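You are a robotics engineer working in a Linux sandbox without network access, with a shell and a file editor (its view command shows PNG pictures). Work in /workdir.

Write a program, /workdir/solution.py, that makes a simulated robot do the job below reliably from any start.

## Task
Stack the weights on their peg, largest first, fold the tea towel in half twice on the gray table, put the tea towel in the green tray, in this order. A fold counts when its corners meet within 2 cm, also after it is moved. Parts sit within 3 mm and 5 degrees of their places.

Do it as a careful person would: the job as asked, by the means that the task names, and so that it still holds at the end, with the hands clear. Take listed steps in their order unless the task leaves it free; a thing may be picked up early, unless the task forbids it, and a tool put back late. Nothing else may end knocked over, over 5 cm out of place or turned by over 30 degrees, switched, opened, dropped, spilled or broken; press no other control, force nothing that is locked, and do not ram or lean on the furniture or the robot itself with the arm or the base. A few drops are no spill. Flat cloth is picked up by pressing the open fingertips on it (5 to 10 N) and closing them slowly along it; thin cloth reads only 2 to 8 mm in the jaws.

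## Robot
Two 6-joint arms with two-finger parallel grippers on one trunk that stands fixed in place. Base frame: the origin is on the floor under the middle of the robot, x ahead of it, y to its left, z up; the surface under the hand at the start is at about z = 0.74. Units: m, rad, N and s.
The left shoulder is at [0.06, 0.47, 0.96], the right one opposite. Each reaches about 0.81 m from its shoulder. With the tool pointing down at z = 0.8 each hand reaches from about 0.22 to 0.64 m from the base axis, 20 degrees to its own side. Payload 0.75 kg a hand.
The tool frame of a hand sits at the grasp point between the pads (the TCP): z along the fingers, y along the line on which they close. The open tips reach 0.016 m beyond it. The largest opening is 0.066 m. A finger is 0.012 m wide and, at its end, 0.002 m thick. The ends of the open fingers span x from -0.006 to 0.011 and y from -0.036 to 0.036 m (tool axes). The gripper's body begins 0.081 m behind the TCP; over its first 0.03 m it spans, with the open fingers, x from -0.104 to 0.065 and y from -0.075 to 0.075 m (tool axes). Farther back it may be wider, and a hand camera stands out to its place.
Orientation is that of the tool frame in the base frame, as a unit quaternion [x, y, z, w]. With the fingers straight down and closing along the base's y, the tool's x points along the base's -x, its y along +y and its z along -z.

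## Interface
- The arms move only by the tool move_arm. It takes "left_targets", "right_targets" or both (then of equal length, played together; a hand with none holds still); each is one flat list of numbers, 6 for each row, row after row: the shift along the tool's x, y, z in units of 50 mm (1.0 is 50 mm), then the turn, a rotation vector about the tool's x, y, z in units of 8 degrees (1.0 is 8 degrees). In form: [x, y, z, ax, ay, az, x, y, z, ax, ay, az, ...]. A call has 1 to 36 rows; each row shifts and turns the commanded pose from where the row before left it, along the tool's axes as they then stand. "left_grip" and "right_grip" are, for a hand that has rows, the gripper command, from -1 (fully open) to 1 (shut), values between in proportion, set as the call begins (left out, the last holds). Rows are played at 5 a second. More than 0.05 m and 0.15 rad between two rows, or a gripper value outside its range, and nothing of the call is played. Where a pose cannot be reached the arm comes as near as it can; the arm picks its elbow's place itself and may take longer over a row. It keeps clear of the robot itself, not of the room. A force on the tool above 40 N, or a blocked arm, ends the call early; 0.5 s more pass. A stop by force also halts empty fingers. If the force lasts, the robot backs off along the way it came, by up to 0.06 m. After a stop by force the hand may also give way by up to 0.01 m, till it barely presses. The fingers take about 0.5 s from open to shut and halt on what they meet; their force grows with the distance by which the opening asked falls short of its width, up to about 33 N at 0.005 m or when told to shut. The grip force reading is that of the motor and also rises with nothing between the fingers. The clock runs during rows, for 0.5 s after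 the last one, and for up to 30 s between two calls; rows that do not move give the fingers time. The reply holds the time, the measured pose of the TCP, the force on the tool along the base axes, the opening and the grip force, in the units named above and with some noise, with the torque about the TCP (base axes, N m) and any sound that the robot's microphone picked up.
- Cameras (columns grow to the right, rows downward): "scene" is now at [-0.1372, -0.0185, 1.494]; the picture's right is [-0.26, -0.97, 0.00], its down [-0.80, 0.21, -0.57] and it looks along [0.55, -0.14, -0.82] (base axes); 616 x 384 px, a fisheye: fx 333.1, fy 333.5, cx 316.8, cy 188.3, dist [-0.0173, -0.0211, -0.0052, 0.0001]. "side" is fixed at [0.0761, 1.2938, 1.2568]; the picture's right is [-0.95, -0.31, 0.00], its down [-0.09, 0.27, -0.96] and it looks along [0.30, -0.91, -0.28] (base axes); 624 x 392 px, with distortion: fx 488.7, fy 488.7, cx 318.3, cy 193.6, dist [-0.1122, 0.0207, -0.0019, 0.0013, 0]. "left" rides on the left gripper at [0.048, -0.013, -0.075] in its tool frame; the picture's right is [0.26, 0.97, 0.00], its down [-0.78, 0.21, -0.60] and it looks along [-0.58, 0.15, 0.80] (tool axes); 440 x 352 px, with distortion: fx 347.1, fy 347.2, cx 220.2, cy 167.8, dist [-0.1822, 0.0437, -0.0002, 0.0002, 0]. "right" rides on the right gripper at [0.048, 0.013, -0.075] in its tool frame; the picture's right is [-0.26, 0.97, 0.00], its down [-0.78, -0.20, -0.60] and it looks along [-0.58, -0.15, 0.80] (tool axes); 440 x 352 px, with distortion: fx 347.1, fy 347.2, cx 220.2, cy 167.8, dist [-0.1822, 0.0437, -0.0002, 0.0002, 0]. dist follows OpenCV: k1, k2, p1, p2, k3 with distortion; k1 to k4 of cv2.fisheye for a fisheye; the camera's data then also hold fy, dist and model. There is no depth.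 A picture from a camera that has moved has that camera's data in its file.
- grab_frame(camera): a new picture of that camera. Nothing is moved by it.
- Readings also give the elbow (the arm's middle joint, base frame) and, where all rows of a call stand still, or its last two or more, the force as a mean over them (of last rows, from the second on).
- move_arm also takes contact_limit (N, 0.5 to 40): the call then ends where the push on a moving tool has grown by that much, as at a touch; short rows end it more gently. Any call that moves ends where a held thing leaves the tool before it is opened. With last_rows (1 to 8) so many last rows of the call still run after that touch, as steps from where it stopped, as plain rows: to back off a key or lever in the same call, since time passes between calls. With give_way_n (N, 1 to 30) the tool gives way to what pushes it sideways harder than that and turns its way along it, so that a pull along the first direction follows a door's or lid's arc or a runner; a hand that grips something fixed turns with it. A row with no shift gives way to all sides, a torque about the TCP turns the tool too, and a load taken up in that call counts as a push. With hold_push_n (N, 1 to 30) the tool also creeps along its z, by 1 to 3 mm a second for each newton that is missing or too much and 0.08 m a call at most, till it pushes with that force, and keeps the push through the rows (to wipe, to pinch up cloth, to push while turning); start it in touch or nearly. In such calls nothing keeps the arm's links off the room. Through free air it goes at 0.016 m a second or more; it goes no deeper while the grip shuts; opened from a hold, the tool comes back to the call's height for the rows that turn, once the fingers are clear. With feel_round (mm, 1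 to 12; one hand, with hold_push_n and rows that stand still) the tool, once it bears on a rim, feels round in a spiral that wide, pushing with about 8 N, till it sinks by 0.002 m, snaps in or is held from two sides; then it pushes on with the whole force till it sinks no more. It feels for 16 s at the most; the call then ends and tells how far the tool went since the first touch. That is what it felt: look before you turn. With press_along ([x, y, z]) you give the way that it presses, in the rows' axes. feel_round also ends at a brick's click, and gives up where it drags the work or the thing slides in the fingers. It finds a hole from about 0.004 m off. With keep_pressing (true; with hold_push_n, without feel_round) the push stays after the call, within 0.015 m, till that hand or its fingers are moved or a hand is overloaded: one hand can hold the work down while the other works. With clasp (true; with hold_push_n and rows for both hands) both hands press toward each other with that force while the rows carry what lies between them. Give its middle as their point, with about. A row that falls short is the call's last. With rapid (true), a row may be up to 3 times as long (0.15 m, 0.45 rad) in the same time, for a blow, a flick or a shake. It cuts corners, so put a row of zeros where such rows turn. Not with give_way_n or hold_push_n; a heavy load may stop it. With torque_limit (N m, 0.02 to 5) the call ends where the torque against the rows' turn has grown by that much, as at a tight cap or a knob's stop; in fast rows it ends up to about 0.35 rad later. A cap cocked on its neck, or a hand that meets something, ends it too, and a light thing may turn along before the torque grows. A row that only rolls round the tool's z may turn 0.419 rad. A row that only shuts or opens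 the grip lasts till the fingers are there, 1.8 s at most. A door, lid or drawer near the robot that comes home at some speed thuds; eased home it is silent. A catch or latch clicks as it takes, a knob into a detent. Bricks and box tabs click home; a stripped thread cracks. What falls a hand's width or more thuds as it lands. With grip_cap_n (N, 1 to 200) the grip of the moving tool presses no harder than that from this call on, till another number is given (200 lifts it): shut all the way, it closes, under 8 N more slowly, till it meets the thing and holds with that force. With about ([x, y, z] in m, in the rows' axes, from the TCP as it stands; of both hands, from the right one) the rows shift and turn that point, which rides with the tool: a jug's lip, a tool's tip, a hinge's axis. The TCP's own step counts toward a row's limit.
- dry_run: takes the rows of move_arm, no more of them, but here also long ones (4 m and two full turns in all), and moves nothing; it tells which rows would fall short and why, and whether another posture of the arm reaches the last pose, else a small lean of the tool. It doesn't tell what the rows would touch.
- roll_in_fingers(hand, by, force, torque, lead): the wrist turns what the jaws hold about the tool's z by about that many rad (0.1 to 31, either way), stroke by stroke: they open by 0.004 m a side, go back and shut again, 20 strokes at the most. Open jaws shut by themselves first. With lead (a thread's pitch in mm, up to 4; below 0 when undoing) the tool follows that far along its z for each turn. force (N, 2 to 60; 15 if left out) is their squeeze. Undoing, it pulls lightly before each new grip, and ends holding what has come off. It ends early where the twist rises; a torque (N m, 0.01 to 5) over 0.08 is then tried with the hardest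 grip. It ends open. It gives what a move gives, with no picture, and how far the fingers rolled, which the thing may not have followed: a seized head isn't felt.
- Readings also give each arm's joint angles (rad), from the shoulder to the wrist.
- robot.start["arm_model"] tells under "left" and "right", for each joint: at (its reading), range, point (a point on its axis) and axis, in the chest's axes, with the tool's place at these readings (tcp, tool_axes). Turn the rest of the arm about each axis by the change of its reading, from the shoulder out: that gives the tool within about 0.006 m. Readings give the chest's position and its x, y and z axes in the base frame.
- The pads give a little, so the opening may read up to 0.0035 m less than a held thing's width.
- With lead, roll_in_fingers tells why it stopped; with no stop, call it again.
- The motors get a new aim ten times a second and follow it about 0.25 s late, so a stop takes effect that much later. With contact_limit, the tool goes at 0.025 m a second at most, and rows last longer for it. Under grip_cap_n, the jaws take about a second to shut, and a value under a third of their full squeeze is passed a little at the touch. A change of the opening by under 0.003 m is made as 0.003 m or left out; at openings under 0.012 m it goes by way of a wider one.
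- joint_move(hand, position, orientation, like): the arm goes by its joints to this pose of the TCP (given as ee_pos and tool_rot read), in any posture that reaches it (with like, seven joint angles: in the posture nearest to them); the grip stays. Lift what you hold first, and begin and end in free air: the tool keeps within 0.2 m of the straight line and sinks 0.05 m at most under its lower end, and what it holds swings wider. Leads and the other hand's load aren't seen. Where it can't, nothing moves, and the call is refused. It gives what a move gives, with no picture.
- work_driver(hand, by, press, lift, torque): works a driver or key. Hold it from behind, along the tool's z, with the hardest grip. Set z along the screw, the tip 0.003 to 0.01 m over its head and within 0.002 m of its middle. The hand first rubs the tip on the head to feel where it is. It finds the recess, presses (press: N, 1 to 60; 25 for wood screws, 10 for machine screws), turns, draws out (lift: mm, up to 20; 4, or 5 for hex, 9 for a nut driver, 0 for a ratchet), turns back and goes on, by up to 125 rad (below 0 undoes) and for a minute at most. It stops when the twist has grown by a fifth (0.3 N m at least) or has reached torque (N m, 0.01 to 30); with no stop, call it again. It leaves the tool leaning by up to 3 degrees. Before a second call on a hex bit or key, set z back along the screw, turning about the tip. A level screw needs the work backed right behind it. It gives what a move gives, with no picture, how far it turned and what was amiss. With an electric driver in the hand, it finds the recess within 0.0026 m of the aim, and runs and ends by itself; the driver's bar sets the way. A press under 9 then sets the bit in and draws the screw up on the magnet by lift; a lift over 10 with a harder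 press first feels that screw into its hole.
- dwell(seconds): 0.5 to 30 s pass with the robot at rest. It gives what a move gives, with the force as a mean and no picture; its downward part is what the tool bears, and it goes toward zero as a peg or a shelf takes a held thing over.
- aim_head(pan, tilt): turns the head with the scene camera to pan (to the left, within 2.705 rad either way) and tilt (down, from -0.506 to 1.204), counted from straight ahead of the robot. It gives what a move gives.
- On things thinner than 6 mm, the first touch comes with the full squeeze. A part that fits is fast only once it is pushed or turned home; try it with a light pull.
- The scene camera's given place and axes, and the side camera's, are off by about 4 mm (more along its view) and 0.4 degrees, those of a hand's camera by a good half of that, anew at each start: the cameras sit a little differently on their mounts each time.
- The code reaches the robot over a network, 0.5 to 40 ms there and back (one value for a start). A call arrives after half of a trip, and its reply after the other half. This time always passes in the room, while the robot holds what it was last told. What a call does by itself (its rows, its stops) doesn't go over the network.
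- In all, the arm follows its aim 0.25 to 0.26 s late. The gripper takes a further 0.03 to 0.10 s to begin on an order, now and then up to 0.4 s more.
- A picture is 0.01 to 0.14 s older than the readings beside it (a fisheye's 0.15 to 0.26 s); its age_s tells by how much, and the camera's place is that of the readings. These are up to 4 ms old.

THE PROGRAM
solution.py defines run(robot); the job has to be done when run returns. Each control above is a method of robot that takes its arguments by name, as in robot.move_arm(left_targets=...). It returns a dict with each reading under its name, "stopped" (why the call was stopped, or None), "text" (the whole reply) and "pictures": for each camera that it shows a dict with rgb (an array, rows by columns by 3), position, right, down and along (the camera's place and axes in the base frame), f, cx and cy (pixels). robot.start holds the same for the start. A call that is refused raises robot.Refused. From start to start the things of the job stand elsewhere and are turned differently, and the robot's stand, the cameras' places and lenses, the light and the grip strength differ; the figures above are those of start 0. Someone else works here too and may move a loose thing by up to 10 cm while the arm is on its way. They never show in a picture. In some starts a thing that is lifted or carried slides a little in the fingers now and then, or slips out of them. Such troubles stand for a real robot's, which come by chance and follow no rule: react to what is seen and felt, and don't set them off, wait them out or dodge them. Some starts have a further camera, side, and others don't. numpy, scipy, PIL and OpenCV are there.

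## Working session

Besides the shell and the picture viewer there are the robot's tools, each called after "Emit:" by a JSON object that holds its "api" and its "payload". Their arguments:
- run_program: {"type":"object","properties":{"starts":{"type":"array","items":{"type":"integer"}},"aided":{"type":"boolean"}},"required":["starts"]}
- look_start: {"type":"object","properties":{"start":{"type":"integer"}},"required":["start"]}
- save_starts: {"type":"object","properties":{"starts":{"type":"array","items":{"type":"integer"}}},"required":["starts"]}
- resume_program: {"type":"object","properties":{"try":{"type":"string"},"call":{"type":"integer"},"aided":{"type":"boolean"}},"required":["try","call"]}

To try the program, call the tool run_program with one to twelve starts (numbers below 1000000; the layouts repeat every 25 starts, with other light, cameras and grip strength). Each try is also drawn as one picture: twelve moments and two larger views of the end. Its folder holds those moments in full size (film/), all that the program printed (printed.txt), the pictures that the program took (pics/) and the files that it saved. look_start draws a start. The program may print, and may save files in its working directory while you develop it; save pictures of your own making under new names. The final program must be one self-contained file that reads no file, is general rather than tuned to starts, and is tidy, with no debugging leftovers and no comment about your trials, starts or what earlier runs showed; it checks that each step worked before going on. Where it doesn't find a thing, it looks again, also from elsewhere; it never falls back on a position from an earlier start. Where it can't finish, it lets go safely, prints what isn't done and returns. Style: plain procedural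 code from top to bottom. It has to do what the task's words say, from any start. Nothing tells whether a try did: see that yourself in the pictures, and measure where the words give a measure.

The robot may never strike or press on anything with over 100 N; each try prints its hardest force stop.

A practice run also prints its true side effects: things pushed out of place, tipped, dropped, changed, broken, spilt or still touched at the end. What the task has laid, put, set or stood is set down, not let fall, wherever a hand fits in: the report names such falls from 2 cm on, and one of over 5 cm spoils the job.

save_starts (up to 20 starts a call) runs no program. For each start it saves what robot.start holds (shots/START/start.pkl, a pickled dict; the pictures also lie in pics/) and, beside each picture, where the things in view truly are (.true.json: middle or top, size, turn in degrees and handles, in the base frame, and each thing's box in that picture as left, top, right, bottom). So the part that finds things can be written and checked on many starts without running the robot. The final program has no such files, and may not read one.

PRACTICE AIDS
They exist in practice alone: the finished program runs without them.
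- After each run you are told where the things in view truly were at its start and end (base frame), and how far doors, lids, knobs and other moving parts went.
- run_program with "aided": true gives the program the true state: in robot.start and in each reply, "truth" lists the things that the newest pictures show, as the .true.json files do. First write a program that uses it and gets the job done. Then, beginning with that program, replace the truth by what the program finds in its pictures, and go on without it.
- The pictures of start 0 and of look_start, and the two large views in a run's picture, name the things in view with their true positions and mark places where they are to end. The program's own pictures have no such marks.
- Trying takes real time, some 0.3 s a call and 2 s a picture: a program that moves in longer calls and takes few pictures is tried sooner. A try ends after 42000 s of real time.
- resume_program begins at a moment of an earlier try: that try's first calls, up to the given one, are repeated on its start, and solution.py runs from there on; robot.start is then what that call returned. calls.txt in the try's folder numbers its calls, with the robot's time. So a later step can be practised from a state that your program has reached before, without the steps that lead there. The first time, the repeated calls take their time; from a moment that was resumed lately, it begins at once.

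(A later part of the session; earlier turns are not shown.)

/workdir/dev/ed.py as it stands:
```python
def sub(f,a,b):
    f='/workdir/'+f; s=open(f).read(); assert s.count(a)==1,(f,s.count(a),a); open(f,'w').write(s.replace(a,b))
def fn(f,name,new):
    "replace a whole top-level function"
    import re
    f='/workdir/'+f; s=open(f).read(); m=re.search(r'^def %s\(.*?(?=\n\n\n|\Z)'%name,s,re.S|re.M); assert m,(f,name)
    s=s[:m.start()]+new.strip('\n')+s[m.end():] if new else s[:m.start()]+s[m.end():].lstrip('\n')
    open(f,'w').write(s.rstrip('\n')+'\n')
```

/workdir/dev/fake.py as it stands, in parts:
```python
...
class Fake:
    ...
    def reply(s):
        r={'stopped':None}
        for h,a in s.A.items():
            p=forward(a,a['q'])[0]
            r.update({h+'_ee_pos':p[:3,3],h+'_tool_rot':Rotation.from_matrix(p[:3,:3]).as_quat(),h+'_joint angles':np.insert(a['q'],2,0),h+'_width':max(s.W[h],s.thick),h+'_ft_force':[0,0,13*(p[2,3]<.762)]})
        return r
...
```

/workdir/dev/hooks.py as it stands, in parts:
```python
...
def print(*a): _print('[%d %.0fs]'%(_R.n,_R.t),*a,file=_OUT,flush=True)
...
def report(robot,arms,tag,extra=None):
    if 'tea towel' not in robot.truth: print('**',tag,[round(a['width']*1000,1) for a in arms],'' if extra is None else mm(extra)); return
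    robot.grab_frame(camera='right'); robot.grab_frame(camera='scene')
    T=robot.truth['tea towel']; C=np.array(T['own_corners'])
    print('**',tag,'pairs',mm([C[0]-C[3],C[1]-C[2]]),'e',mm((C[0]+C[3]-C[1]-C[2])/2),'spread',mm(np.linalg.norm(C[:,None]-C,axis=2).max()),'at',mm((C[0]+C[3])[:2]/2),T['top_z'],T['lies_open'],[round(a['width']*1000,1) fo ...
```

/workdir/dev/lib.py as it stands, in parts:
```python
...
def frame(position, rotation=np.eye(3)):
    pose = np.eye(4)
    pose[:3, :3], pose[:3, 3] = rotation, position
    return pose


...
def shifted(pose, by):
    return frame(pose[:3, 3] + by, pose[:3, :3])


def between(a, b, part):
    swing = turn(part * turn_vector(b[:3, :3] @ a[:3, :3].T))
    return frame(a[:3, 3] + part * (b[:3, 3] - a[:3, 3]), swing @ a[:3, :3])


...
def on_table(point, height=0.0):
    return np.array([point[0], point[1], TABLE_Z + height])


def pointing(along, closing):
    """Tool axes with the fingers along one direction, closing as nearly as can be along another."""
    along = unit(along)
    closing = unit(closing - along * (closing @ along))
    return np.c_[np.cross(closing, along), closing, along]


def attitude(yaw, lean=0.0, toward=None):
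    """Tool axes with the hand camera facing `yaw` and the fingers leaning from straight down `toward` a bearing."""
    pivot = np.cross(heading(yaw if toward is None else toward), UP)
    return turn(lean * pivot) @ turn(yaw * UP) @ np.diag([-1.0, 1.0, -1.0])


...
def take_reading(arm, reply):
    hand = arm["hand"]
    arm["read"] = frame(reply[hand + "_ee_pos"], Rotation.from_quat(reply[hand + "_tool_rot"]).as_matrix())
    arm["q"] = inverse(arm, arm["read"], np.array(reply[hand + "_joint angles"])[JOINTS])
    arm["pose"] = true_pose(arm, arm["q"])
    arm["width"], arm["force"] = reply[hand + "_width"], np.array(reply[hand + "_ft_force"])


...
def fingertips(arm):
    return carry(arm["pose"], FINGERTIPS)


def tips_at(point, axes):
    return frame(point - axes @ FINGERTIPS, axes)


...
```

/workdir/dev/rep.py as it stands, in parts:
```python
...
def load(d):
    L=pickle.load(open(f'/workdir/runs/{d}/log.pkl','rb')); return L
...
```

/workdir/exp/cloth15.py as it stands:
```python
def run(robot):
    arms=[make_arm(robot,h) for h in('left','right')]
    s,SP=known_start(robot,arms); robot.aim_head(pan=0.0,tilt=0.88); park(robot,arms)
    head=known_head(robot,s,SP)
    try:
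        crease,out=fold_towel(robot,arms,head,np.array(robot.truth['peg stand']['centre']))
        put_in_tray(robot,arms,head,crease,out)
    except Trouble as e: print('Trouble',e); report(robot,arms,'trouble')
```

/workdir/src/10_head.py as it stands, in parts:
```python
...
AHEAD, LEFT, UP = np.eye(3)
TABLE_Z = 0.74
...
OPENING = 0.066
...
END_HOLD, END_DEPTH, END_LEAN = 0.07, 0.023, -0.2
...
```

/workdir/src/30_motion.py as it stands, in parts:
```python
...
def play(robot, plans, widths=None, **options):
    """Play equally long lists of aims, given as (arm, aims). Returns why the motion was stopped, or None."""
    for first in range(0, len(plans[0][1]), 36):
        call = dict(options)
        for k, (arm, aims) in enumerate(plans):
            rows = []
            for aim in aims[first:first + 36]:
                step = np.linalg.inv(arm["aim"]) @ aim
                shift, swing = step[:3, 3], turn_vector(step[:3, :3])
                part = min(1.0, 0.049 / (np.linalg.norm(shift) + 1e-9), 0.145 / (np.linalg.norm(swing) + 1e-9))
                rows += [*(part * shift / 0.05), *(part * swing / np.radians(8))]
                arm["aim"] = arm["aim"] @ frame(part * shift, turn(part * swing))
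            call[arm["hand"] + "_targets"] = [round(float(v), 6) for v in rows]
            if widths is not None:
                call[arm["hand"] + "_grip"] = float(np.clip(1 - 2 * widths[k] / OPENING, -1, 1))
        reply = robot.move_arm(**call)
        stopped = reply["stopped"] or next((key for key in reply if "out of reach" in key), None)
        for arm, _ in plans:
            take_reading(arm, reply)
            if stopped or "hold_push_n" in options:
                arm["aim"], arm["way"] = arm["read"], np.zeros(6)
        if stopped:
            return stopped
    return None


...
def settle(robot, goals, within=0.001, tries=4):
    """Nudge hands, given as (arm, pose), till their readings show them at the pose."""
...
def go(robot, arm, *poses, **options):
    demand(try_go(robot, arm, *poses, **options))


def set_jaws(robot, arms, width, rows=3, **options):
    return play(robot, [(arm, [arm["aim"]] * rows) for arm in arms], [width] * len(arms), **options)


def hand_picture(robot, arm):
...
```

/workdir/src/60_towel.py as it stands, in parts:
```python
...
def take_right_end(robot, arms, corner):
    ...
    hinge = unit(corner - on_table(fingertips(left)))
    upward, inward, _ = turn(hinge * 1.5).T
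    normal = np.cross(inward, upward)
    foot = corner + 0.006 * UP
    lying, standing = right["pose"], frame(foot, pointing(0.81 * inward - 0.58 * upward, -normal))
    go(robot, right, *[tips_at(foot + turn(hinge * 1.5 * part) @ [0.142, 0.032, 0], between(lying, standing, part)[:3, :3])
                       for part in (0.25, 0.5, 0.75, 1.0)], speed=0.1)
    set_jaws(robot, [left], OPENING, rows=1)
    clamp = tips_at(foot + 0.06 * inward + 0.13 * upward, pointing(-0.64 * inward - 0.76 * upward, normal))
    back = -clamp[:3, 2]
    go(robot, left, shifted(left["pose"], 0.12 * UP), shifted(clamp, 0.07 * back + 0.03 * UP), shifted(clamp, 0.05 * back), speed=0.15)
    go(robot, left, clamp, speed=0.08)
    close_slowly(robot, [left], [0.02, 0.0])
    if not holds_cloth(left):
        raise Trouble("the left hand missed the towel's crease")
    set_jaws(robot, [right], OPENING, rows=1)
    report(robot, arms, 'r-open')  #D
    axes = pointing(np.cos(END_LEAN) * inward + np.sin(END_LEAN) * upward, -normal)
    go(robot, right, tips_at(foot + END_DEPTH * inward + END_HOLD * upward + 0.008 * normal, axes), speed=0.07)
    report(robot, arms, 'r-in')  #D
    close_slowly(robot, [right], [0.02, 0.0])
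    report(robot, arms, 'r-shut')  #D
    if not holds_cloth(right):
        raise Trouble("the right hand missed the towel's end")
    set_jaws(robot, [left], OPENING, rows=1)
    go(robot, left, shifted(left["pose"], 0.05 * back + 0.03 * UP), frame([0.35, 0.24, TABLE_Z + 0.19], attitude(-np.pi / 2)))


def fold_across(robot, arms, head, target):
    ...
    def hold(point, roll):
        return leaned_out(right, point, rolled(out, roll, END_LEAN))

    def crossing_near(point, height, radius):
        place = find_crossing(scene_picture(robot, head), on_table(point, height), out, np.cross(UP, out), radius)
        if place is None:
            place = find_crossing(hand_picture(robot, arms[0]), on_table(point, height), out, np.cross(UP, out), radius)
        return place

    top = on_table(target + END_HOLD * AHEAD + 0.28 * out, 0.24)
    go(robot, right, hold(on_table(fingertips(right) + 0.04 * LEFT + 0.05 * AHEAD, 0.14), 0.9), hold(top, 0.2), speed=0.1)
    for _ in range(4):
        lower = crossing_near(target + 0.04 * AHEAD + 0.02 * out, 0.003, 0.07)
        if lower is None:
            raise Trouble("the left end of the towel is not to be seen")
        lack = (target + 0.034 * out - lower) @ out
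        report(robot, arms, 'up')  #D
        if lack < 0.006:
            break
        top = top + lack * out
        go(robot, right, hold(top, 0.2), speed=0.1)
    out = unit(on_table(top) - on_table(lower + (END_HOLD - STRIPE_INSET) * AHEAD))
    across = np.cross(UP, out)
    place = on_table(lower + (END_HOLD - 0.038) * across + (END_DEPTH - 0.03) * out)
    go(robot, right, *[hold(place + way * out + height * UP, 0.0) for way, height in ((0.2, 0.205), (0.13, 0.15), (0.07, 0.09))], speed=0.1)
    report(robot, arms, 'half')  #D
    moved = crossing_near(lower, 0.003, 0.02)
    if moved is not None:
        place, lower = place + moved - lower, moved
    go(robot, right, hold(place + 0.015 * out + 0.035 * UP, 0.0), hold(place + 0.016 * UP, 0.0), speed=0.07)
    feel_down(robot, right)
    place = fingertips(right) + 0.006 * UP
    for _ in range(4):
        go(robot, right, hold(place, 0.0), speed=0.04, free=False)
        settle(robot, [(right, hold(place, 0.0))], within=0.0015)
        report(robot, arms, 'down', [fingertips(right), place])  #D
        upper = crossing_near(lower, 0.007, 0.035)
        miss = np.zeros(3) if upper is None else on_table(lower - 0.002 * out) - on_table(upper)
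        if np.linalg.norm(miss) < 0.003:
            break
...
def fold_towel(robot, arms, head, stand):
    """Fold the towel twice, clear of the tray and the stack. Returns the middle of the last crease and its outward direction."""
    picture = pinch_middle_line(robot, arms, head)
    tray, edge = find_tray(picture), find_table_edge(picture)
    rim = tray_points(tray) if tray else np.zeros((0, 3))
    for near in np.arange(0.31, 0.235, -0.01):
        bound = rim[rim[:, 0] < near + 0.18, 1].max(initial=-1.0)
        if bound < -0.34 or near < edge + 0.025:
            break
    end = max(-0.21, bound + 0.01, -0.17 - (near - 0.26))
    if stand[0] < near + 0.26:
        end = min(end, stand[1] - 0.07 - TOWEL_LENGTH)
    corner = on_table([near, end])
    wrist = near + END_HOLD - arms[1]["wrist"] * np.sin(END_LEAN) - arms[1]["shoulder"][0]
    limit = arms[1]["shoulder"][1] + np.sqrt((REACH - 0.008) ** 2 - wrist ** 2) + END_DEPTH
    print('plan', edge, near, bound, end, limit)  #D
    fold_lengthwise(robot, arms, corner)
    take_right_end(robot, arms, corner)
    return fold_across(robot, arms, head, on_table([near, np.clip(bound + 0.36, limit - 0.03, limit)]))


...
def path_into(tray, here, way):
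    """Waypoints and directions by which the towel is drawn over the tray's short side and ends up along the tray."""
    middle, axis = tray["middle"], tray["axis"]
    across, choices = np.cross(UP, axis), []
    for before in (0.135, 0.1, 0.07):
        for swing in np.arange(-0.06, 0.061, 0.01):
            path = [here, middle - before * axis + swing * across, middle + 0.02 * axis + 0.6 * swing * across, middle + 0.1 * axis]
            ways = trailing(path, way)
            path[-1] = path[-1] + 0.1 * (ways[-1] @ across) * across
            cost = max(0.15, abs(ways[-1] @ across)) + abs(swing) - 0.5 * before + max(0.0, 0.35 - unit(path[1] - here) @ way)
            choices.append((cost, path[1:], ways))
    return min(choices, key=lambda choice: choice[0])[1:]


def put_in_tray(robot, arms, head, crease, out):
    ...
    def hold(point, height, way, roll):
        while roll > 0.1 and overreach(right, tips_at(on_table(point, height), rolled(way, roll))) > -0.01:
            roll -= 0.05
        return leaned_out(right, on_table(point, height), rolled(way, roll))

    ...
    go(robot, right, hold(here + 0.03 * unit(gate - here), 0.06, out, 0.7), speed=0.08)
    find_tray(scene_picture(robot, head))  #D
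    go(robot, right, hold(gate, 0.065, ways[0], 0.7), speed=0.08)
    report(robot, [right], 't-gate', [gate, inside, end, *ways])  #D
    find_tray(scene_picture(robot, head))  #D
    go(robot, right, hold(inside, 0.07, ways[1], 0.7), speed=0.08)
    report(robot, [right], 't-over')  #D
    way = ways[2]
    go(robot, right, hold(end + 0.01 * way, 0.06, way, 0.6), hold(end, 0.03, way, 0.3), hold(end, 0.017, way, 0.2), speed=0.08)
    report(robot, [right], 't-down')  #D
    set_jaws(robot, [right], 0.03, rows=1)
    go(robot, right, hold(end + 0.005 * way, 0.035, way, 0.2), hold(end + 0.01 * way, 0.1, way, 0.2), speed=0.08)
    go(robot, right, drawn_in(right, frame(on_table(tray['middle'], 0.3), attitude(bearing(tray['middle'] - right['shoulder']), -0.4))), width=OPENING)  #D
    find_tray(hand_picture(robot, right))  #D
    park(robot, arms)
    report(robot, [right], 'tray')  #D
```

View /workdir/view/a.png

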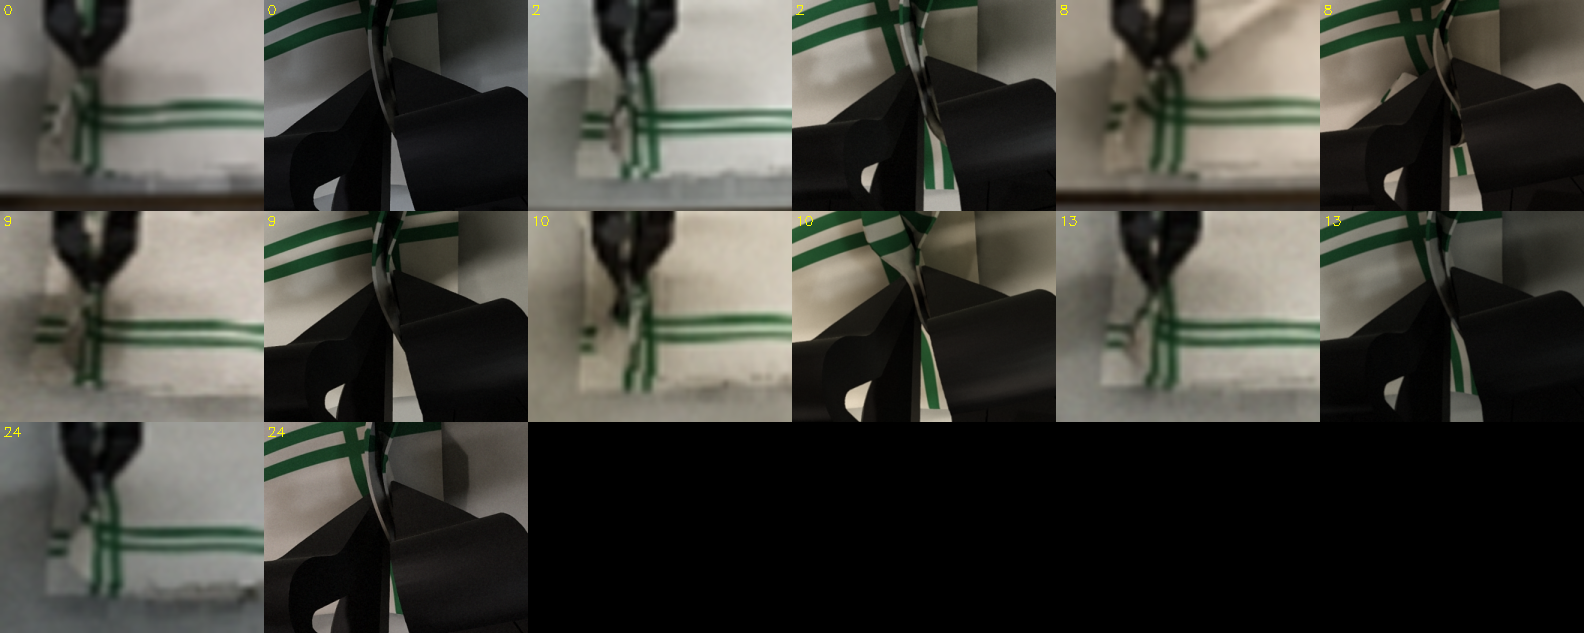

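```bash
cd /workdir; grep -hE 'tray [0-9]' runs/024_start{0,8,15,24}/out.txt | sed 's/np.float64//; s/array//' | tr -s ' ' | tr '\n' ';'; cd dev; python3 - <<'E'
from ed import *
f='src/60_towel.py'
sub(f,'''clamp = tips_at(foot + 0.06 * inward + 0.13 * upward, pointing(-0.64 * inward - 0.76 * upward, normal))
    back = -clamp[:3, 2]
''','''clamp = tips_at(foot + 0.06 * inward + 0.13 * upward, pointing(-0.64 * inward - 0.76 * upward, normal))
    back = -clamp[:3, 2]
''')
sub(f,"go(robot, left, clamp, speed=0.08)","go(robot, left, shifted(clamp, -VAR['deep'] * back - 0.003 * inward), speed=0.08)")
sub(f,"set_jaws(robot, [right], OPENING, rows=1)\n    report(robot, arms, 'r-open')","set_jaws(robot, [right], VAR['gap'], rows=1)\n    report(robot, arms, 'r-open')")
sub(f,"    go(robot, right, tips_at(foot + END_DEPTH * inward + END_HOLD * upward + 0.008 * normal, axes), speed=0.07)\n",
'''    way = [(0.008, 0.125, 0.4), (0.004, END_HOLD + 0.003, 1.0)] if VAR['deep'] else [(0.03, 0.105, 0.6)]
    go(robot, right, *[tips_at(foot + depth * inward + height * upward + 0.003 * normal, between(standing, frame(foot, axes), part)[:3, :3])
                       for depth, height, part in way + [(END_DEPTH, END_HOLD, 1.0)]], speed=0.07)
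''')
sub(f,"frame([0.35, 0.24, TABLE_Z + 0.19], attitude(-np.pi / 2)))","frame([corner[0] + 0.08, 0.2, TABLE_Z + 0.16], attitude(-np.pi / 2, 0.4)))")
sub(f,"(END_HOLD - 0.038) * across + (END_DEPTH - 0.03) * out","(END_HOLD - 0.041) * across + (END_DEPTH - 0.03) * out")
sub(f,"    report(robot, arms, 'half')  #D\n","    hand_picture(robot, arms[0])  #D\n    report(robot, arms, 'half')  #D\n")
sub(f,"        report(robot, arms, 'up')  #D\n","        hand_picture(robot, arms[0])  #D\n        report(robot, arms, 'up')  #D\n")
s=open('/workdir/'+f).read(); a=s.index("    place = fingertips(right) + 0.006 * UP"); b=s.index("    set_jaws(robot, [right], OPENING, rows=1)\n    go(robot, right, shifted")
s=s[:a]+'''    place[2] = fingertips(right)[2] + 0.005
    go(robot, right, hold(place, 0.0), speed=0.04, free=False)
    settle(robot, [(right, hold(place, 0.0))], within=0.0015)
    hand_picture(robot, arms[0])  #D
    report(robot, arms, 'down', [fingertips(right), place])  #D
    crossing_near(lower, 0.007, 0.025)  #D
'''+s[b:]; open('/workdir/'+f,'w').write(s)
sub(f,"corner = on_table([near, end])","corner = on_table([max(near, 0.265), end])")
sub(f,"-0.17 - (near - 0.26))","-0.17 - max(0.0, near - 0.26))")
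sub(f,"middle + 0.1 * axis]","middle + 0.085 * axis]")
sub(f,"hold(end + 0.01 * way, 0.06, way, 0.6)","hold(end - 0.003 * way, 0.06, way, 0.6)")
sub('src/30_motion.py','''        stopped = reply["stopped"] or next((key for key in reply if "out of reach" in key), None)
        for arm, _ in plans:
            take_reading(arm, reply)
            if stopped or "hold_push_n" in options:
                arm["aim"], arm["way"] = arm["read"], np.zeros(6)
''','''        stopped = reply["stopped"]
        for arm, _ in plans:
            take_reading(arm, reply)
            short = any(key.startswith(arm["hand"]) and "out of reach" in key for key in reply)
            if short and np.linalg.norm(arm["aim"][:3, 3] - arm["read"][:3, 3]) > 0.025:
                stopped = stopped or f"the {arm['hand']} hand cannot reach its goal"
            if short or reply["stopped"]:
                arm["aim"], arm["way"] = arm["read"], np.zeros(6)
''')
sub('exp/cloth15.py',"    try:","    global VAR; VAR=dict(deep=.036,gap=.066) if s in(0,5,7,9,15,24) else dict(deep=0,gap=.016)\n    try:")
E
python3 tags.py 024 0,2,8,10,13,24 't-gate|tray' scene 6 0.55; cd ..; python3 dev/build.py exp/known.py exp/cloth15.py; python3 - <<'E'
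import pickle
L=pickle.load(open('/workdir/runs/024_start7/log.pkl','rb'))
n,kw,r=L[33]; print(len(kw['right_targets'])/6, r['text'][:900])
E
```

```text
[19 27s] tray 0.91 (([ 0.4906, -0.4351, 0.74 ]), (-102.0));[75 89s] tray 0.91 (([ 0.491, -0.435, 0.74 ]), (-102.0));[97 111s] tray 0.49 (([ 0.4933, -0.4347, 0.74 ]), (-102.0));[101 116s] tray 0.56 (([ 0.491 , -0.4367, 0.74 ]), (-102.0));[111 130s] tray 0.1 None;[18 26s] tray 0.87 (([ 0.5936, -0.3741, 0.74 ]), (-69.0));[80 97s] tray 0.87 (([ 0.5935, -0.3746, 0.74 ]), (-69.0));[101 119s] tray 0.44 (([ 0.5942, -0.3769, 0.74 ]), (-66.0));[105 124s] tray 0.47 (([ 0.6208, -0.382 , 0.74 ]), (-159.0));[115 138s] tray 0.1 None;[19 23s] tray 0.9 (([ 0.4386, -0.4057, 0.74 ]), (-102.0));[83 92s] tray 0.9 (([ 0.4386, -0.4057, 0.74 ]), (-102.0));[105 115s] tray 0.56 (([ 0.441, -0.405, 0.74 ]), (-102.0));[109 119s] tray 0.54 (([ 0.4396, -0.4091, 0.74 ]), (-102.0));[119 132s] tray 0.1 None;[18 25s] tray 0.88 (([ 0.5552, -0.5548, 0.74 ]), (-90.0));[77 87s] tray 0.89 (([ 0.556, -0.555, 0.74 ]), (-90.0));[98 108s] tray 0.57 (([ 0.559, -0.552, 0.74 ]), (-90.0));[102 114s] tray 0.46 (([ 0.577, -0.571, 0.74 ]), (-180.0));[112 126s] tray 0.1 None;12
8.0 time_s: 53.8
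left_ee_pos: [0.2903, -0.0344, 0.8549]
left_tool_rot: [0.716, 0.505, -0.402, 0.264]
left_ft_force: [-2.0, 1.5, 0.8]
left_ft_torque: [-0.04, -0.01, 0.0]
left_width: 0.0022
left_grasp_force: 33.4
left_joint angles: [0.873, 0.654, 0.0, 1.644, 1.393, 0.853, -2.053]
left_elbow: [0.208, 0.294, 1.1621]
right_ee_pos: [0.249, -0.1027, 0.8142]
right_tool_rot: [-0.522, 0.707, 0.327, 0.345]
right_ft_force: [0.4, 2.2, 1.7]
right_ft_torque: [-0.09, 0.03, 0.01]
right_width: 0.0654
right_grasp_force: 0.0
right_joint angles: [0.902, 0.408, 0.0, 2.449, 2.524, 0.749, -2.826]
right_elbow: [0.1681, -0.3329, 1.2121]
right hand out of reach, approached as far as the arm can: row 7 (row 7: the arm would meet the robot's body; short by 0.005 m and 0.035 rad)
right joints allow a turn about the tool's z of: [0.0, -0.175]
chest position: [0.0001, 0.0001, 0.96]
chest axes: [[1.0, 0.0, 0.0], [0.0, 1.0, 
```

View /workdir/view/a.png

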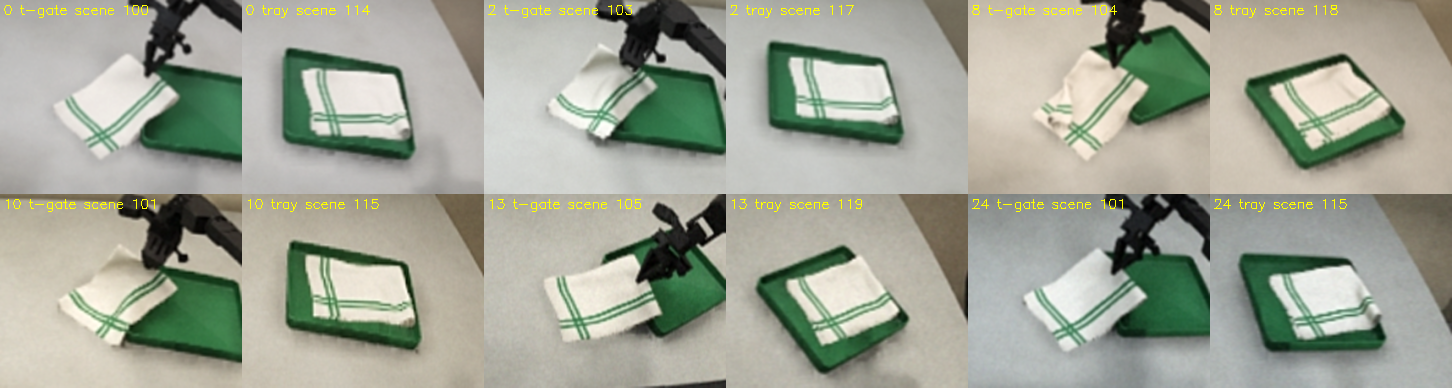

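Emit:
{"api": "run_program", "payload": {"starts": [0,2,5,7,8,9,10,13,15,24], "aided": true}}

```text
start 0: the program ran to its end; ended at 138 s after 110 calls; force stops 0; side effects: none; picture: runs/025_start0/film.png
truly, at the start (base frame, m): peg stand middle [0.592, 0.283, 0.795], turned -162.0 degrees; blue pattern weight middle [0.38, 0.424, 0.756], turned 70.0 degrees; orange pattern weight middle [0.428, 0.293, 0.756], turned 91.0 degrees; purple pattern weight middle [0.285, 0.287, 0.754], turned -162.0 degrees; yellow pattern weight middle [0.531, 0.411, 0.756], turned -64.0 degrees; red pattern weight middle [0.619, 0.416, 0.747], turned -62.0 degrees; tea towel middle [0.482, -0.017, 0.741], its own corners [[0.321, 0.213, 0.741], [0.322, -0.23, 0.741], [0.637, -0.24, 0.742], [0.637, 0.203, 0.741]], 100% lying open; gray table top [0.632, -0.18, 0.74], turned 90.0 degrees; linen tray top [0.487, -0.432, 0.744], turned -101.0 degrees; weights board middle [0.442, 0.338, 0.744], turned 91.0 degrees
truly, at the end (base frame, m): peg stand middle [0.592, 0.283, 0.795], turned -162.0 degrees; blue pattern weight middle [0.38, 0.424, 0.756], turned 70.0 degrees; orange pattern weight middle [0.428, 0.293, 0.756], turned 91.0 degrees; purple pattern weight middle [0.285, 0.287, 0.754], turned -162.0 degrees; yellow pattern weight middle [0.531, 0.411, 0.756], turned -64.0 degrees; red pattern weight middle [0.619, 0.416, 0.747], turned -62.0 degrees; tea towel middle [0.491, -0.438, 0.749], its own corners [[0.433, -0.315, 0.746], [0.435, -0.327, 0.748], [0.422, -0.325, 0.75], [0.441, -0.329, 0.745]], 26% lying open; gray table top [0.632, -0.18, 0.74], turned 90.0 degrees; linen tray top [0.487, -0.432, 0.744], turned -101.0 degrees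; green tray middle [0.487, -0.432, 0.755], turned -101.0 degrees; weights board middle [0.442, 0.338, 0.744], turned 91.0 degrees

start 2: the program ran to its end; ended at 132 s after 109 calls; force stops 0; side effects: none; picture: runs/025_start2/film.png
truly, at the start (base frame, m): peg stand middle [0.672, 0.369, 0.793], turned 82.0 degrees; blue pattern weight middle [0.34, 0.391, 0.753], turned 134.0 degrees; orange pattern weight middle [0.497, 0.255, 0.756], turned -150.0 degrees; purple pattern weight middle [0.423, 0.314, 0.756], turned -87.0 degrees; yellow pattern weight middle [0.49, 0.383, 0.756], turned 88.0 degrees; red pattern weight middle [0.546, 0.4, 0.756], turned 56.0 degrees; tea towel middle [0.557, -0.019, 0.741], its own corners [[0.396, 0.211, 0.741], [0.397, -0.232, 0.741], [0.712, -0.242, 0.742], [0.712, 0.201, 0.741]], 100% lying open; gray table top [0.682, -0.18, 0.74], turned 90.0 degrees; linen tray top [0.644, -0.425, 0.744], turned -99.0 degrees; weights board middle [0.503, 0.338, 0.744], turned 88.0 degrees
truly, at the end (base frame, m): peg stand middle [0.672, 0.369, 0.793], turned 82.0 degrees; blue pattern weight middle [0.34, 0.391, 0.753], turned 134.0 degrees; orange pattern weight middle [0.497, 0.255, 0.756], turned -150.0 degrees; purple pattern weight middle [0.423, 0.314, 0.756], turned -87.0 degrees; yellow pattern weight middle [0.49, 0.383, 0.756], turned 88.0 degrees; red pattern weight middle [0.546, 0.4, 0.756], turned 56.0 degrees; tea towel middle [0.654, -0.419, 0.748], its own corners [[0.591, -0.299, 0.746], [0.591, -0.31, 0.748], [0.581, -0.309, 0.75], [0.597, -0.309, 0.745]], 26% lying open; gray table top [0.682, -0.18, 0.74], turned 90.0 degrees; linen tray top [0.644, -0.425, 0.744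], turned -99.0 degrees

start 5: the program ran to its end; ended at 133 s after 108 calls; force stops 0; side effects: none; picture: runs/025_start5/film.png
truly, at the start (base frame, m): peg stand middle [0.636, 0.272, 0.795], turned -80.0 degrees; blue pattern weight middle [0.335, 0.278, 0.753], turned -98.0 degrees; orange pattern weight middle [0.522, 0.19, 0.754], turned 65.0 degrees; purple pattern weight middle [0.47, 0.297, 0.756], turned 167.0 degrees; yellow pattern weight middle [0.568, 0.359, 0.756], turned -22.0 degrees; red pattern weight middle [0.376, 0.19, 0.752], turned -35.0 degrees; tea towel middle [0.521, -0.053, 0.741], its own corners [[0.359, 0.177, 0.741], [0.361, -0.267, 0.741], [0.677, -0.276, 0.742], [0.675, 0.167, 0.741]], 100% lying open; gray table top [0.682, -0.23, 0.74], turned 90.0 degrees; linen tray top [0.599, -0.489, 0.744], turned -84.0 degrees
truly, at the end (base frame, m): peg stand middle [0.636, 0.272, 0.795], turned -80.0 degrees; blue pattern weight middle [0.335, 0.278, 0.753], turned -98.0 degrees; orange pattern weight middle [0.522, 0.19, 0.754], turned 65.0 degrees; purple pattern weight middle [0.47, 0.297, 0.756], turned 167.0 degrees; yellow pattern weight middle [0.568, 0.359, 0.756], turned -22.0 degrees; red pattern weight middle [0.376, 0.19, 0.752], turned -35.0 degrees; tea towel middle [0.603, -0.491, 0.748], its own corners [[0.504, -0.398, 0.746], [0.514, -0.403, 0.748], [0.505, -0.406, 0.751], [0.511, -0.408, 0.745]], 26% lying open; gray table top [0.682, -0.23, 0.74], turned 90.0 degrees; linen tray top [0.599, -0.489, 0.744], turned -84.0 degrees

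start 7: the program ran to its end; ended at 135 s after 106 calls; force stops 0; side effects: none; picture: runs/025_start7/film.png
truly, at the start (base frame, m): peg stand middle [0.614, 0.397, 0.793], turned 98.0 degrees; blue pattern weight middle [0.425, 0.473, 0.756], turned -80.0 degrees; orange pattern weight middle [0.384, 0.398, 0.756], turned 10.0 degrees; purple pattern weight middle [0.352, 0.486, 0.756], turned -63.0 degrees; yellow pattern weight middle [0.485, 0.329, 0.752], turned 12.0 degrees; red pattern weight middle [0.546, 0.526, 0.756], turned 92.0 degrees; tea towel middle [0.471, 0.097, 0.741], its own corners [[0.309, 0.327, 0.741], [0.311, -0.116, 0.741], [0.627, -0.126, 0.742], [0.625, 0.318, 0.741]], 100% lying open; gray table top [0.632, -0.08, 0.74], turned 90.0 degrees; linen tray top [0.494, -0.308, 0.744], turned -109.0 degrees; weights board middle [0.446, 0.438, 0.744], turned 92.0 degrees
truly, at the end (base frame, m): peg stand middle [0.614, 0.397, 0.793], turned 99.0 degrees; blue pattern weight middle [0.425, 0.473, 0.756], turned -80.0 degrees; orange pattern weight middle [0.384, 0.398, 0.756], turned 10.0 degrees; purple pattern weight middle [0.352, 0.486, 0.756], turned -63.0 degrees; yellow pattern weight middle [0.485, 0.329, 0.752], turned 10.0 degrees; red pattern weight middle [0.546, 0.526, 0.756], turned 92.0 degrees; tea towel middle [0.496, -0.311, 0.749], its own corners [[0.432, -0.191, 0.745], [0.439, -0.199, 0.748], [0.428, -0.199, 0.751], [0.433, -0.207, 0.745]], 25% lying open; gray table top [0.632, -0.08, 0.74], turned 90.0 degrees; linen tray top [0.494, -0.308, 0.744], turned -109.0 degrees; weights board middle [0.446, 0.438, 0.744], turned 92.0 degrees

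start 8: the program ran to its end; ended at 132 s after 109 calls; force stops 0; side effects: none; picture: runs/025_start8/film.png
truly, at the start (base frame, m): peg stand middle [0.597, 0.278, 0.792], turned -97.0 degrees; blue pattern weight middle [0.297, 0.421, 0.755], turned 11.0 degrees; orange pattern weight middle [0.418, 0.283, 0.753], turned -77.0 degrees; purple pattern weight middle [0.289, 0.319, 0.753], turned -33.0 degrees; yellow pattern weight middle [0.443, 0.368, 0.756], turned 48.0 degrees; red pattern weight middle [0.541, 0.384, 0.756], turned -114.0 degrees; tea towel middle [0.471, 0.047, 0.741], its own corners [[0.309, 0.277, 0.741], [0.311, -0.167, 0.741], [0.627, -0.176, 0.742], [0.625, 0.267, 0.741]], 100% lying open; gray table top [0.632, -0.13, 0.74], turned 90.0 degrees; linen tray top [0.594, -0.374, 0.744], turned -68.0 degrees; weights board middle [0.452, 0.395, 0.744], turned 90.0 degrees
truly, at the end (base frame, m): peg stand middle [0.588, 0.278, 0.792], turned -125.0 degrees; blue pattern weight middle [0.297, 0.421, 0.755], turned 11.0 degrees; orange pattern weight middle [0.419, 0.282, 0.752], turned -75.0 degrees; purple pattern weight middle [0.289, 0.319, 0.753], turned -33.0 degrees; yellow pattern weight middle [0.443, 0.368, 0.756], turned 48.0 degrees; red pattern weight middle [0.541, 0.384, 0.756], turned -114.0 degrees; tea towel middle [0.607, -0.386, 0.749], its own corners [[0.484, -0.316, 0.745], [0.499, -0.328, 0.75], [0.493, -0.329, 0.752], [0.497, -0.327, 0.745]], 26% lying open; gray table top [0.632, -0.13, 0.74], turned 90.0 degrees; linen tray top [0.594, -0.374, 0.744], turned -68.0 degrees; weights board middle [0.452, 0.395, 0.744], turned 90.0 degrees

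start 9: the program ran to its end; ended at 128 s after 106 calls; force stops 0; side effects: none; picture: runs/025_start9/film.png
truly, at the start (base frame, m): peg stand middle [0.317, 0.406, 0.795], turned -172.0 degrees; blue pattern weight middle [0.456, 0.31, 0.756], turned -177.0 degrees; orange pattern weight middle [0.614, 0.393, 0.753], turned 12.0 degrees; purple pattern weight middle [0.338, 0.278, 0.756], turned -174.0 degrees; yellow pattern weight middle [0.613, 0.316, 0.753], turned -90.0 degrees; red pattern weight middle [0.427, 0.252, 0.756], turned -97.0 degrees; tea towel middle [0.479, -0.013, 0.741], its own corners [[0.314, 0.214, 0.741], [0.323, -0.229, 0.741], [0.638, -0.233, 0.742], [0.63, 0.209, 0.741]], 100% lying open; gray table top [0.632, -0.18, 0.74], turned 90.0 degrees; linen tray top [0.591, -0.407, 0.744], turned -66.0 degrees; weights board middle [0.452, 0.345, 0.744], turned 90.0 degrees
truly, at the end (base frame, m): peg stand middle [0.317, 0.406, 0.795], turned -172.0 degrees; blue pattern weight middle [0.456, 0.31, 0.756], turned -177.0 degrees; orange pattern weight middle [0.614, 0.393, 0.753], turned 13.0 degrees; purple pattern weight middle [0.338, 0.278, 0.756], turned -174.0 degrees; yellow pattern weight middle [0.613, 0.316, 0.753], turned -90.0 degrees; red pattern weight middle [0.451, 0.26, 0.756], turned -84.0 degrees; tea towel middle [0.598, -0.407, 0.749], its own corners [[0.48, -0.336, 0.745], [0.489, -0.346, 0.749], [0.483, -0.35, 0.75], [0.494, -0.344, 0.745]], 26% lying open; gray table top [0.632, -0.18, 0.74], turned 90.0 degrees; linen tray top [0.591, -0.407, 0.744], turned -66.0 degrees; weights board middle [0.452, 0.345, 0.744], turned 90.0 degrees

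start 10: the program ran to its end; ended at 133 s after 107 calls; force stops 0; side effects: none; picture: runs/025_start10/film.png
truly, at the start (base frame, m): peg stand middle [0.617, 0.24, 0.792], turned -57.0 degrees; blue pattern weight middle [0.453, 0.34, 0.756], turned 21.0 degrees; orange pattern weight middle [0.442, 0.24, 0.754], turned 91.0 degrees; purple pattern weight middle [0.294, 0.302, 0.754], turned 67.0 degrees; yellow pattern weight middle [0.615, 0.379, 0.752], turned -8.0 degrees; red pattern weight middle [0.538, 0.448, 0.753], turned -175.0 degrees; tea towel middle [0.471, -0.003, 0.741], its own corners [[0.309, 0.227, 0.741], [0.311, -0.217, 0.741], [0.627, -0.226, 0.742], [0.625, 0.217, 0.741]], 100% lying open; gray table top [0.632, -0.18, 0.74], turned 90.0 degrees; linen tray top [0.613, -0.431, 0.744], turned -102.0 degrees
truly, at the end (base frame, m): peg stand middle [0.615, 0.238, 0.792], turned -58.0 degrees; blue pattern weight middle [0.453, 0.34, 0.756], turned 21.0 degrees; orange pattern weight middle [0.442, 0.24, 0.754], turned 91.0 degrees; purple pattern weight middle [0.294, 0.302, 0.754], turned 67.0 degrees; yellow pattern weight middle [0.615, 0.379, 0.752], turned -8.0 degrees; red pattern weight middle [0.538, 0.448, 0.753], turned -175.0 degrees; tea towel middle [0.623, -0.426, 0.748], its own corners [[0.57, -0.302, 0.746], [0.57, -0.31, 0.748], [0.559, -0.31, 0.75], [0.577, -0.315, 0.745]], 27% lying open; gray table top [0.632, -0.18, 0.74], turned 90.0 degrees; linen tray top [0.613, -0.431, 0.744], turned -102.0 degrees; weights board middle [0.451, 0.343, 0.744], turned 92.0 degrees

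start 13: the program ran to its end; ended at 123 s after 110 calls; force stops 0; side effects: none; picture: runs/025_start13/film.png
truly, at the start (base frame, m): peg stand middle [0.38, 0.297, 0.795], turned -177.0 degrees; blue pattern weight middle [0.484, 0.282, 0.756], turned -167.0 degrees; orange pattern weight middle [0.391, 0.135, 0.755], turned 71.0 degrees; purple pattern weight middle [0.299, 0.328, 0.756], turned 85.0 degrees; yellow pattern weight middle [0.292, 0.262, 0.756], turned -17.0 degrees; red pattern weight middle [0.565, 0.159, 0.754], turned -138.0 degrees; tea towel middle [0.421, -0.103, 0.741], its own corners [[0.259, 0.127, 0.741], [0.262, -0.316, 0.741], [0.577, -0.326, 0.742], [0.575, 0.118, 0.741]], 100% lying open; gray table top [0.582, -0.28, 0.74], turned 90.0 degrees; linen tray top [0.484, -0.544, 0.744], turned -67.0 degrees; weights board middle [0.413, 0.234, 0.744], turned 87.0 degrees
truly, at the end (base frame, m): peg stand middle [0.38, 0.297, 0.795], turned -177.0 degrees; blue pattern weight middle [0.484, 0.282, 0.756], turned -167.0 degrees; orange pattern weight middle [0.391, 0.135, 0.755], turned 71.0 degrees; purple pattern weight middle [0.299, 0.328, 0.756], turned 85.0 degrees; yellow pattern weight middle [0.292, 0.262, 0.756], turned -17.0 degrees; red pattern weight middle [0.565, 0.159, 0.754], turned -138.0 degrees; tea towel middle [0.494, -0.547, 0.748], its own corners [[0.39, -0.46, 0.745], [0.393, -0.469, 0.749], [0.385, -0.472, 0.751], [0.396, -0.473, 0.745]], 27% lying open; gray table top [0.582, -0.28, 0.74], turned 90.0 degrees; linen tray top [0.484, -0.544, 0.744], turned -67.0 degrees; green tray middle [0.484, -0.544, 0.755], turned -67.0 degrees

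start 15: the program ran to its end; ended at 107 s after 94 calls; force stops 0; side effects: none; picture: runs/025_start15/film.png
truly, at the start (base frame, m): peg stand middle [0.54, 0.232, 0.793], turned 91.0 degrees; blue pattern weight middle [0.32, 0.391, 0.756], turned 89.0 degrees; orange pattern weight middle [0.369, 0.316, 0.756], turned 165.0 degrees; purple pattern weight middle [0.29, 0.321, 0.756], turned 108.0 degrees; yellow pattern weight middle [0.407, 0.428, 0.756], turned -141.0 degrees; red pattern weight middle [0.301, 0.257, 0.756], turned 171.0 degrees; tea towel middle [0.421, -0.003, 0.741], its own corners [[0.259, 0.227, 0.741], [0.261, -0.217, 0.741], [0.577, -0.226, 0.742], [0.575, 0.217, 0.741]], 100% lying open; gray table top [0.582, -0.18, 0.74], turned 90.0 degrees; linen tray top [0.437, -0.404, 0.744], turned -102.0 degrees; weights board middle [0.419, 0.344, 0.744], turned 89.0 degrees
truly, at the end (base frame, m): peg stand middle [0.54, 0.23, 0.793], turned 91.0 degrees; blue pattern weight middle [0.32, 0.391, 0.756], turned 89.0 degrees; orange pattern weight middle [0.369, 0.316, 0.756], turned 165.0 degrees; purple pattern weight middle [0.29, 0.321, 0.756], turned 108.0 degrees; yellow pattern weight middle [0.407, 0.428, 0.756], turned -141.0 degrees; red pattern weight middle [0.301, 0.257, 0.756], turned 171.0 degrees; tea towel middle [0.319, -0.062, 0.745], its own corners [[0.25, 0.056, 0.741], [0.258, 0.04, 0.745], [0.249, 0.05, 0.747], [0.248, 0.042, 0.741]], 26% lying open; gray table top [0.582, -0.18, 0.74], turned 90.0 degrees; linen tray top [0.437, -0.404, 0.744], turned -102.0 degrees; weights board middle [0.419, 0.344, 0.744], turned 89.0 degrees; green tray middle [0.437, -0.404, 0.755],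 turned -102.0 degrees

start 24: the program ran to its end; ended at 126 s after 105 calls; force stops 0; side effects: none; picture: runs/025_start24/film.png
truly, at the start (base frame, m): peg stand middle [0.591, 0.307, 0.795], turned 87.0 degrees; blue pattern weight middle [0.301, 0.292, 0.756], turned 16.0 degrees; orange pattern weight middle [0.465, 0.177, 0.756], turned 170.0 degrees; purple pattern weight middle [0.366, 0.218, 0.756], turned 107.0 degrees; yellow pattern weight middle [0.292, 0.181, 0.755], turned -12.0 degrees; red pattern weight middle [0.578, 0.192, 0.756], turned 101.0 degrees; tea towel middle [0.466, -0.12, 0.741], its own corners [[0.305, 0.11, 0.741], [0.306, -0.333, 0.741], [0.622, -0.343, 0.742], [0.62, 0.1, 0.741]], 100% lying open; gray table top [0.632, -0.28, 0.74], turned 90.0 degrees; linen tray top [0.553, -0.553, 0.744], turned -90.0 degrees; weights board middle [0.447, 0.244, 0.744], turned 89.0 degrees
truly, at the end (base frame, m): peg stand middle [0.591, 0.307, 0.795], turned 87.0 degrees; blue pattern weight middle [0.301, 0.292, 0.756], turned 16.0 degrees; orange pattern weight middle [0.495, 0.165, 0.756], turned 151.0 degrees; purple pattern weight middle [0.366, 0.218, 0.756], turned 107.0 degrees; yellow pattern weight middle [0.292, 0.181, 0.754], turned -12.0 degrees; red pattern weight middle [0.578, 0.192, 0.756], turned 101.0 degrees; tea towel middle [0.553, -0.551, 0.749], its own corners [[0.47, -0.441, 0.745], [0.472, -0.457, 0.749], [0.464, -0.46, 0.751], [0.471, -0.455, 0.745]], 27% lying open; gray table top [0.632, -0.28, 0.74], turned 90.0 degrees; linen tray top [0.553, -0.553, 0.744], turned -90.0 degrees; green tray middle [0.553, -0.553, 0.755], turned -90.0 degrees
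```

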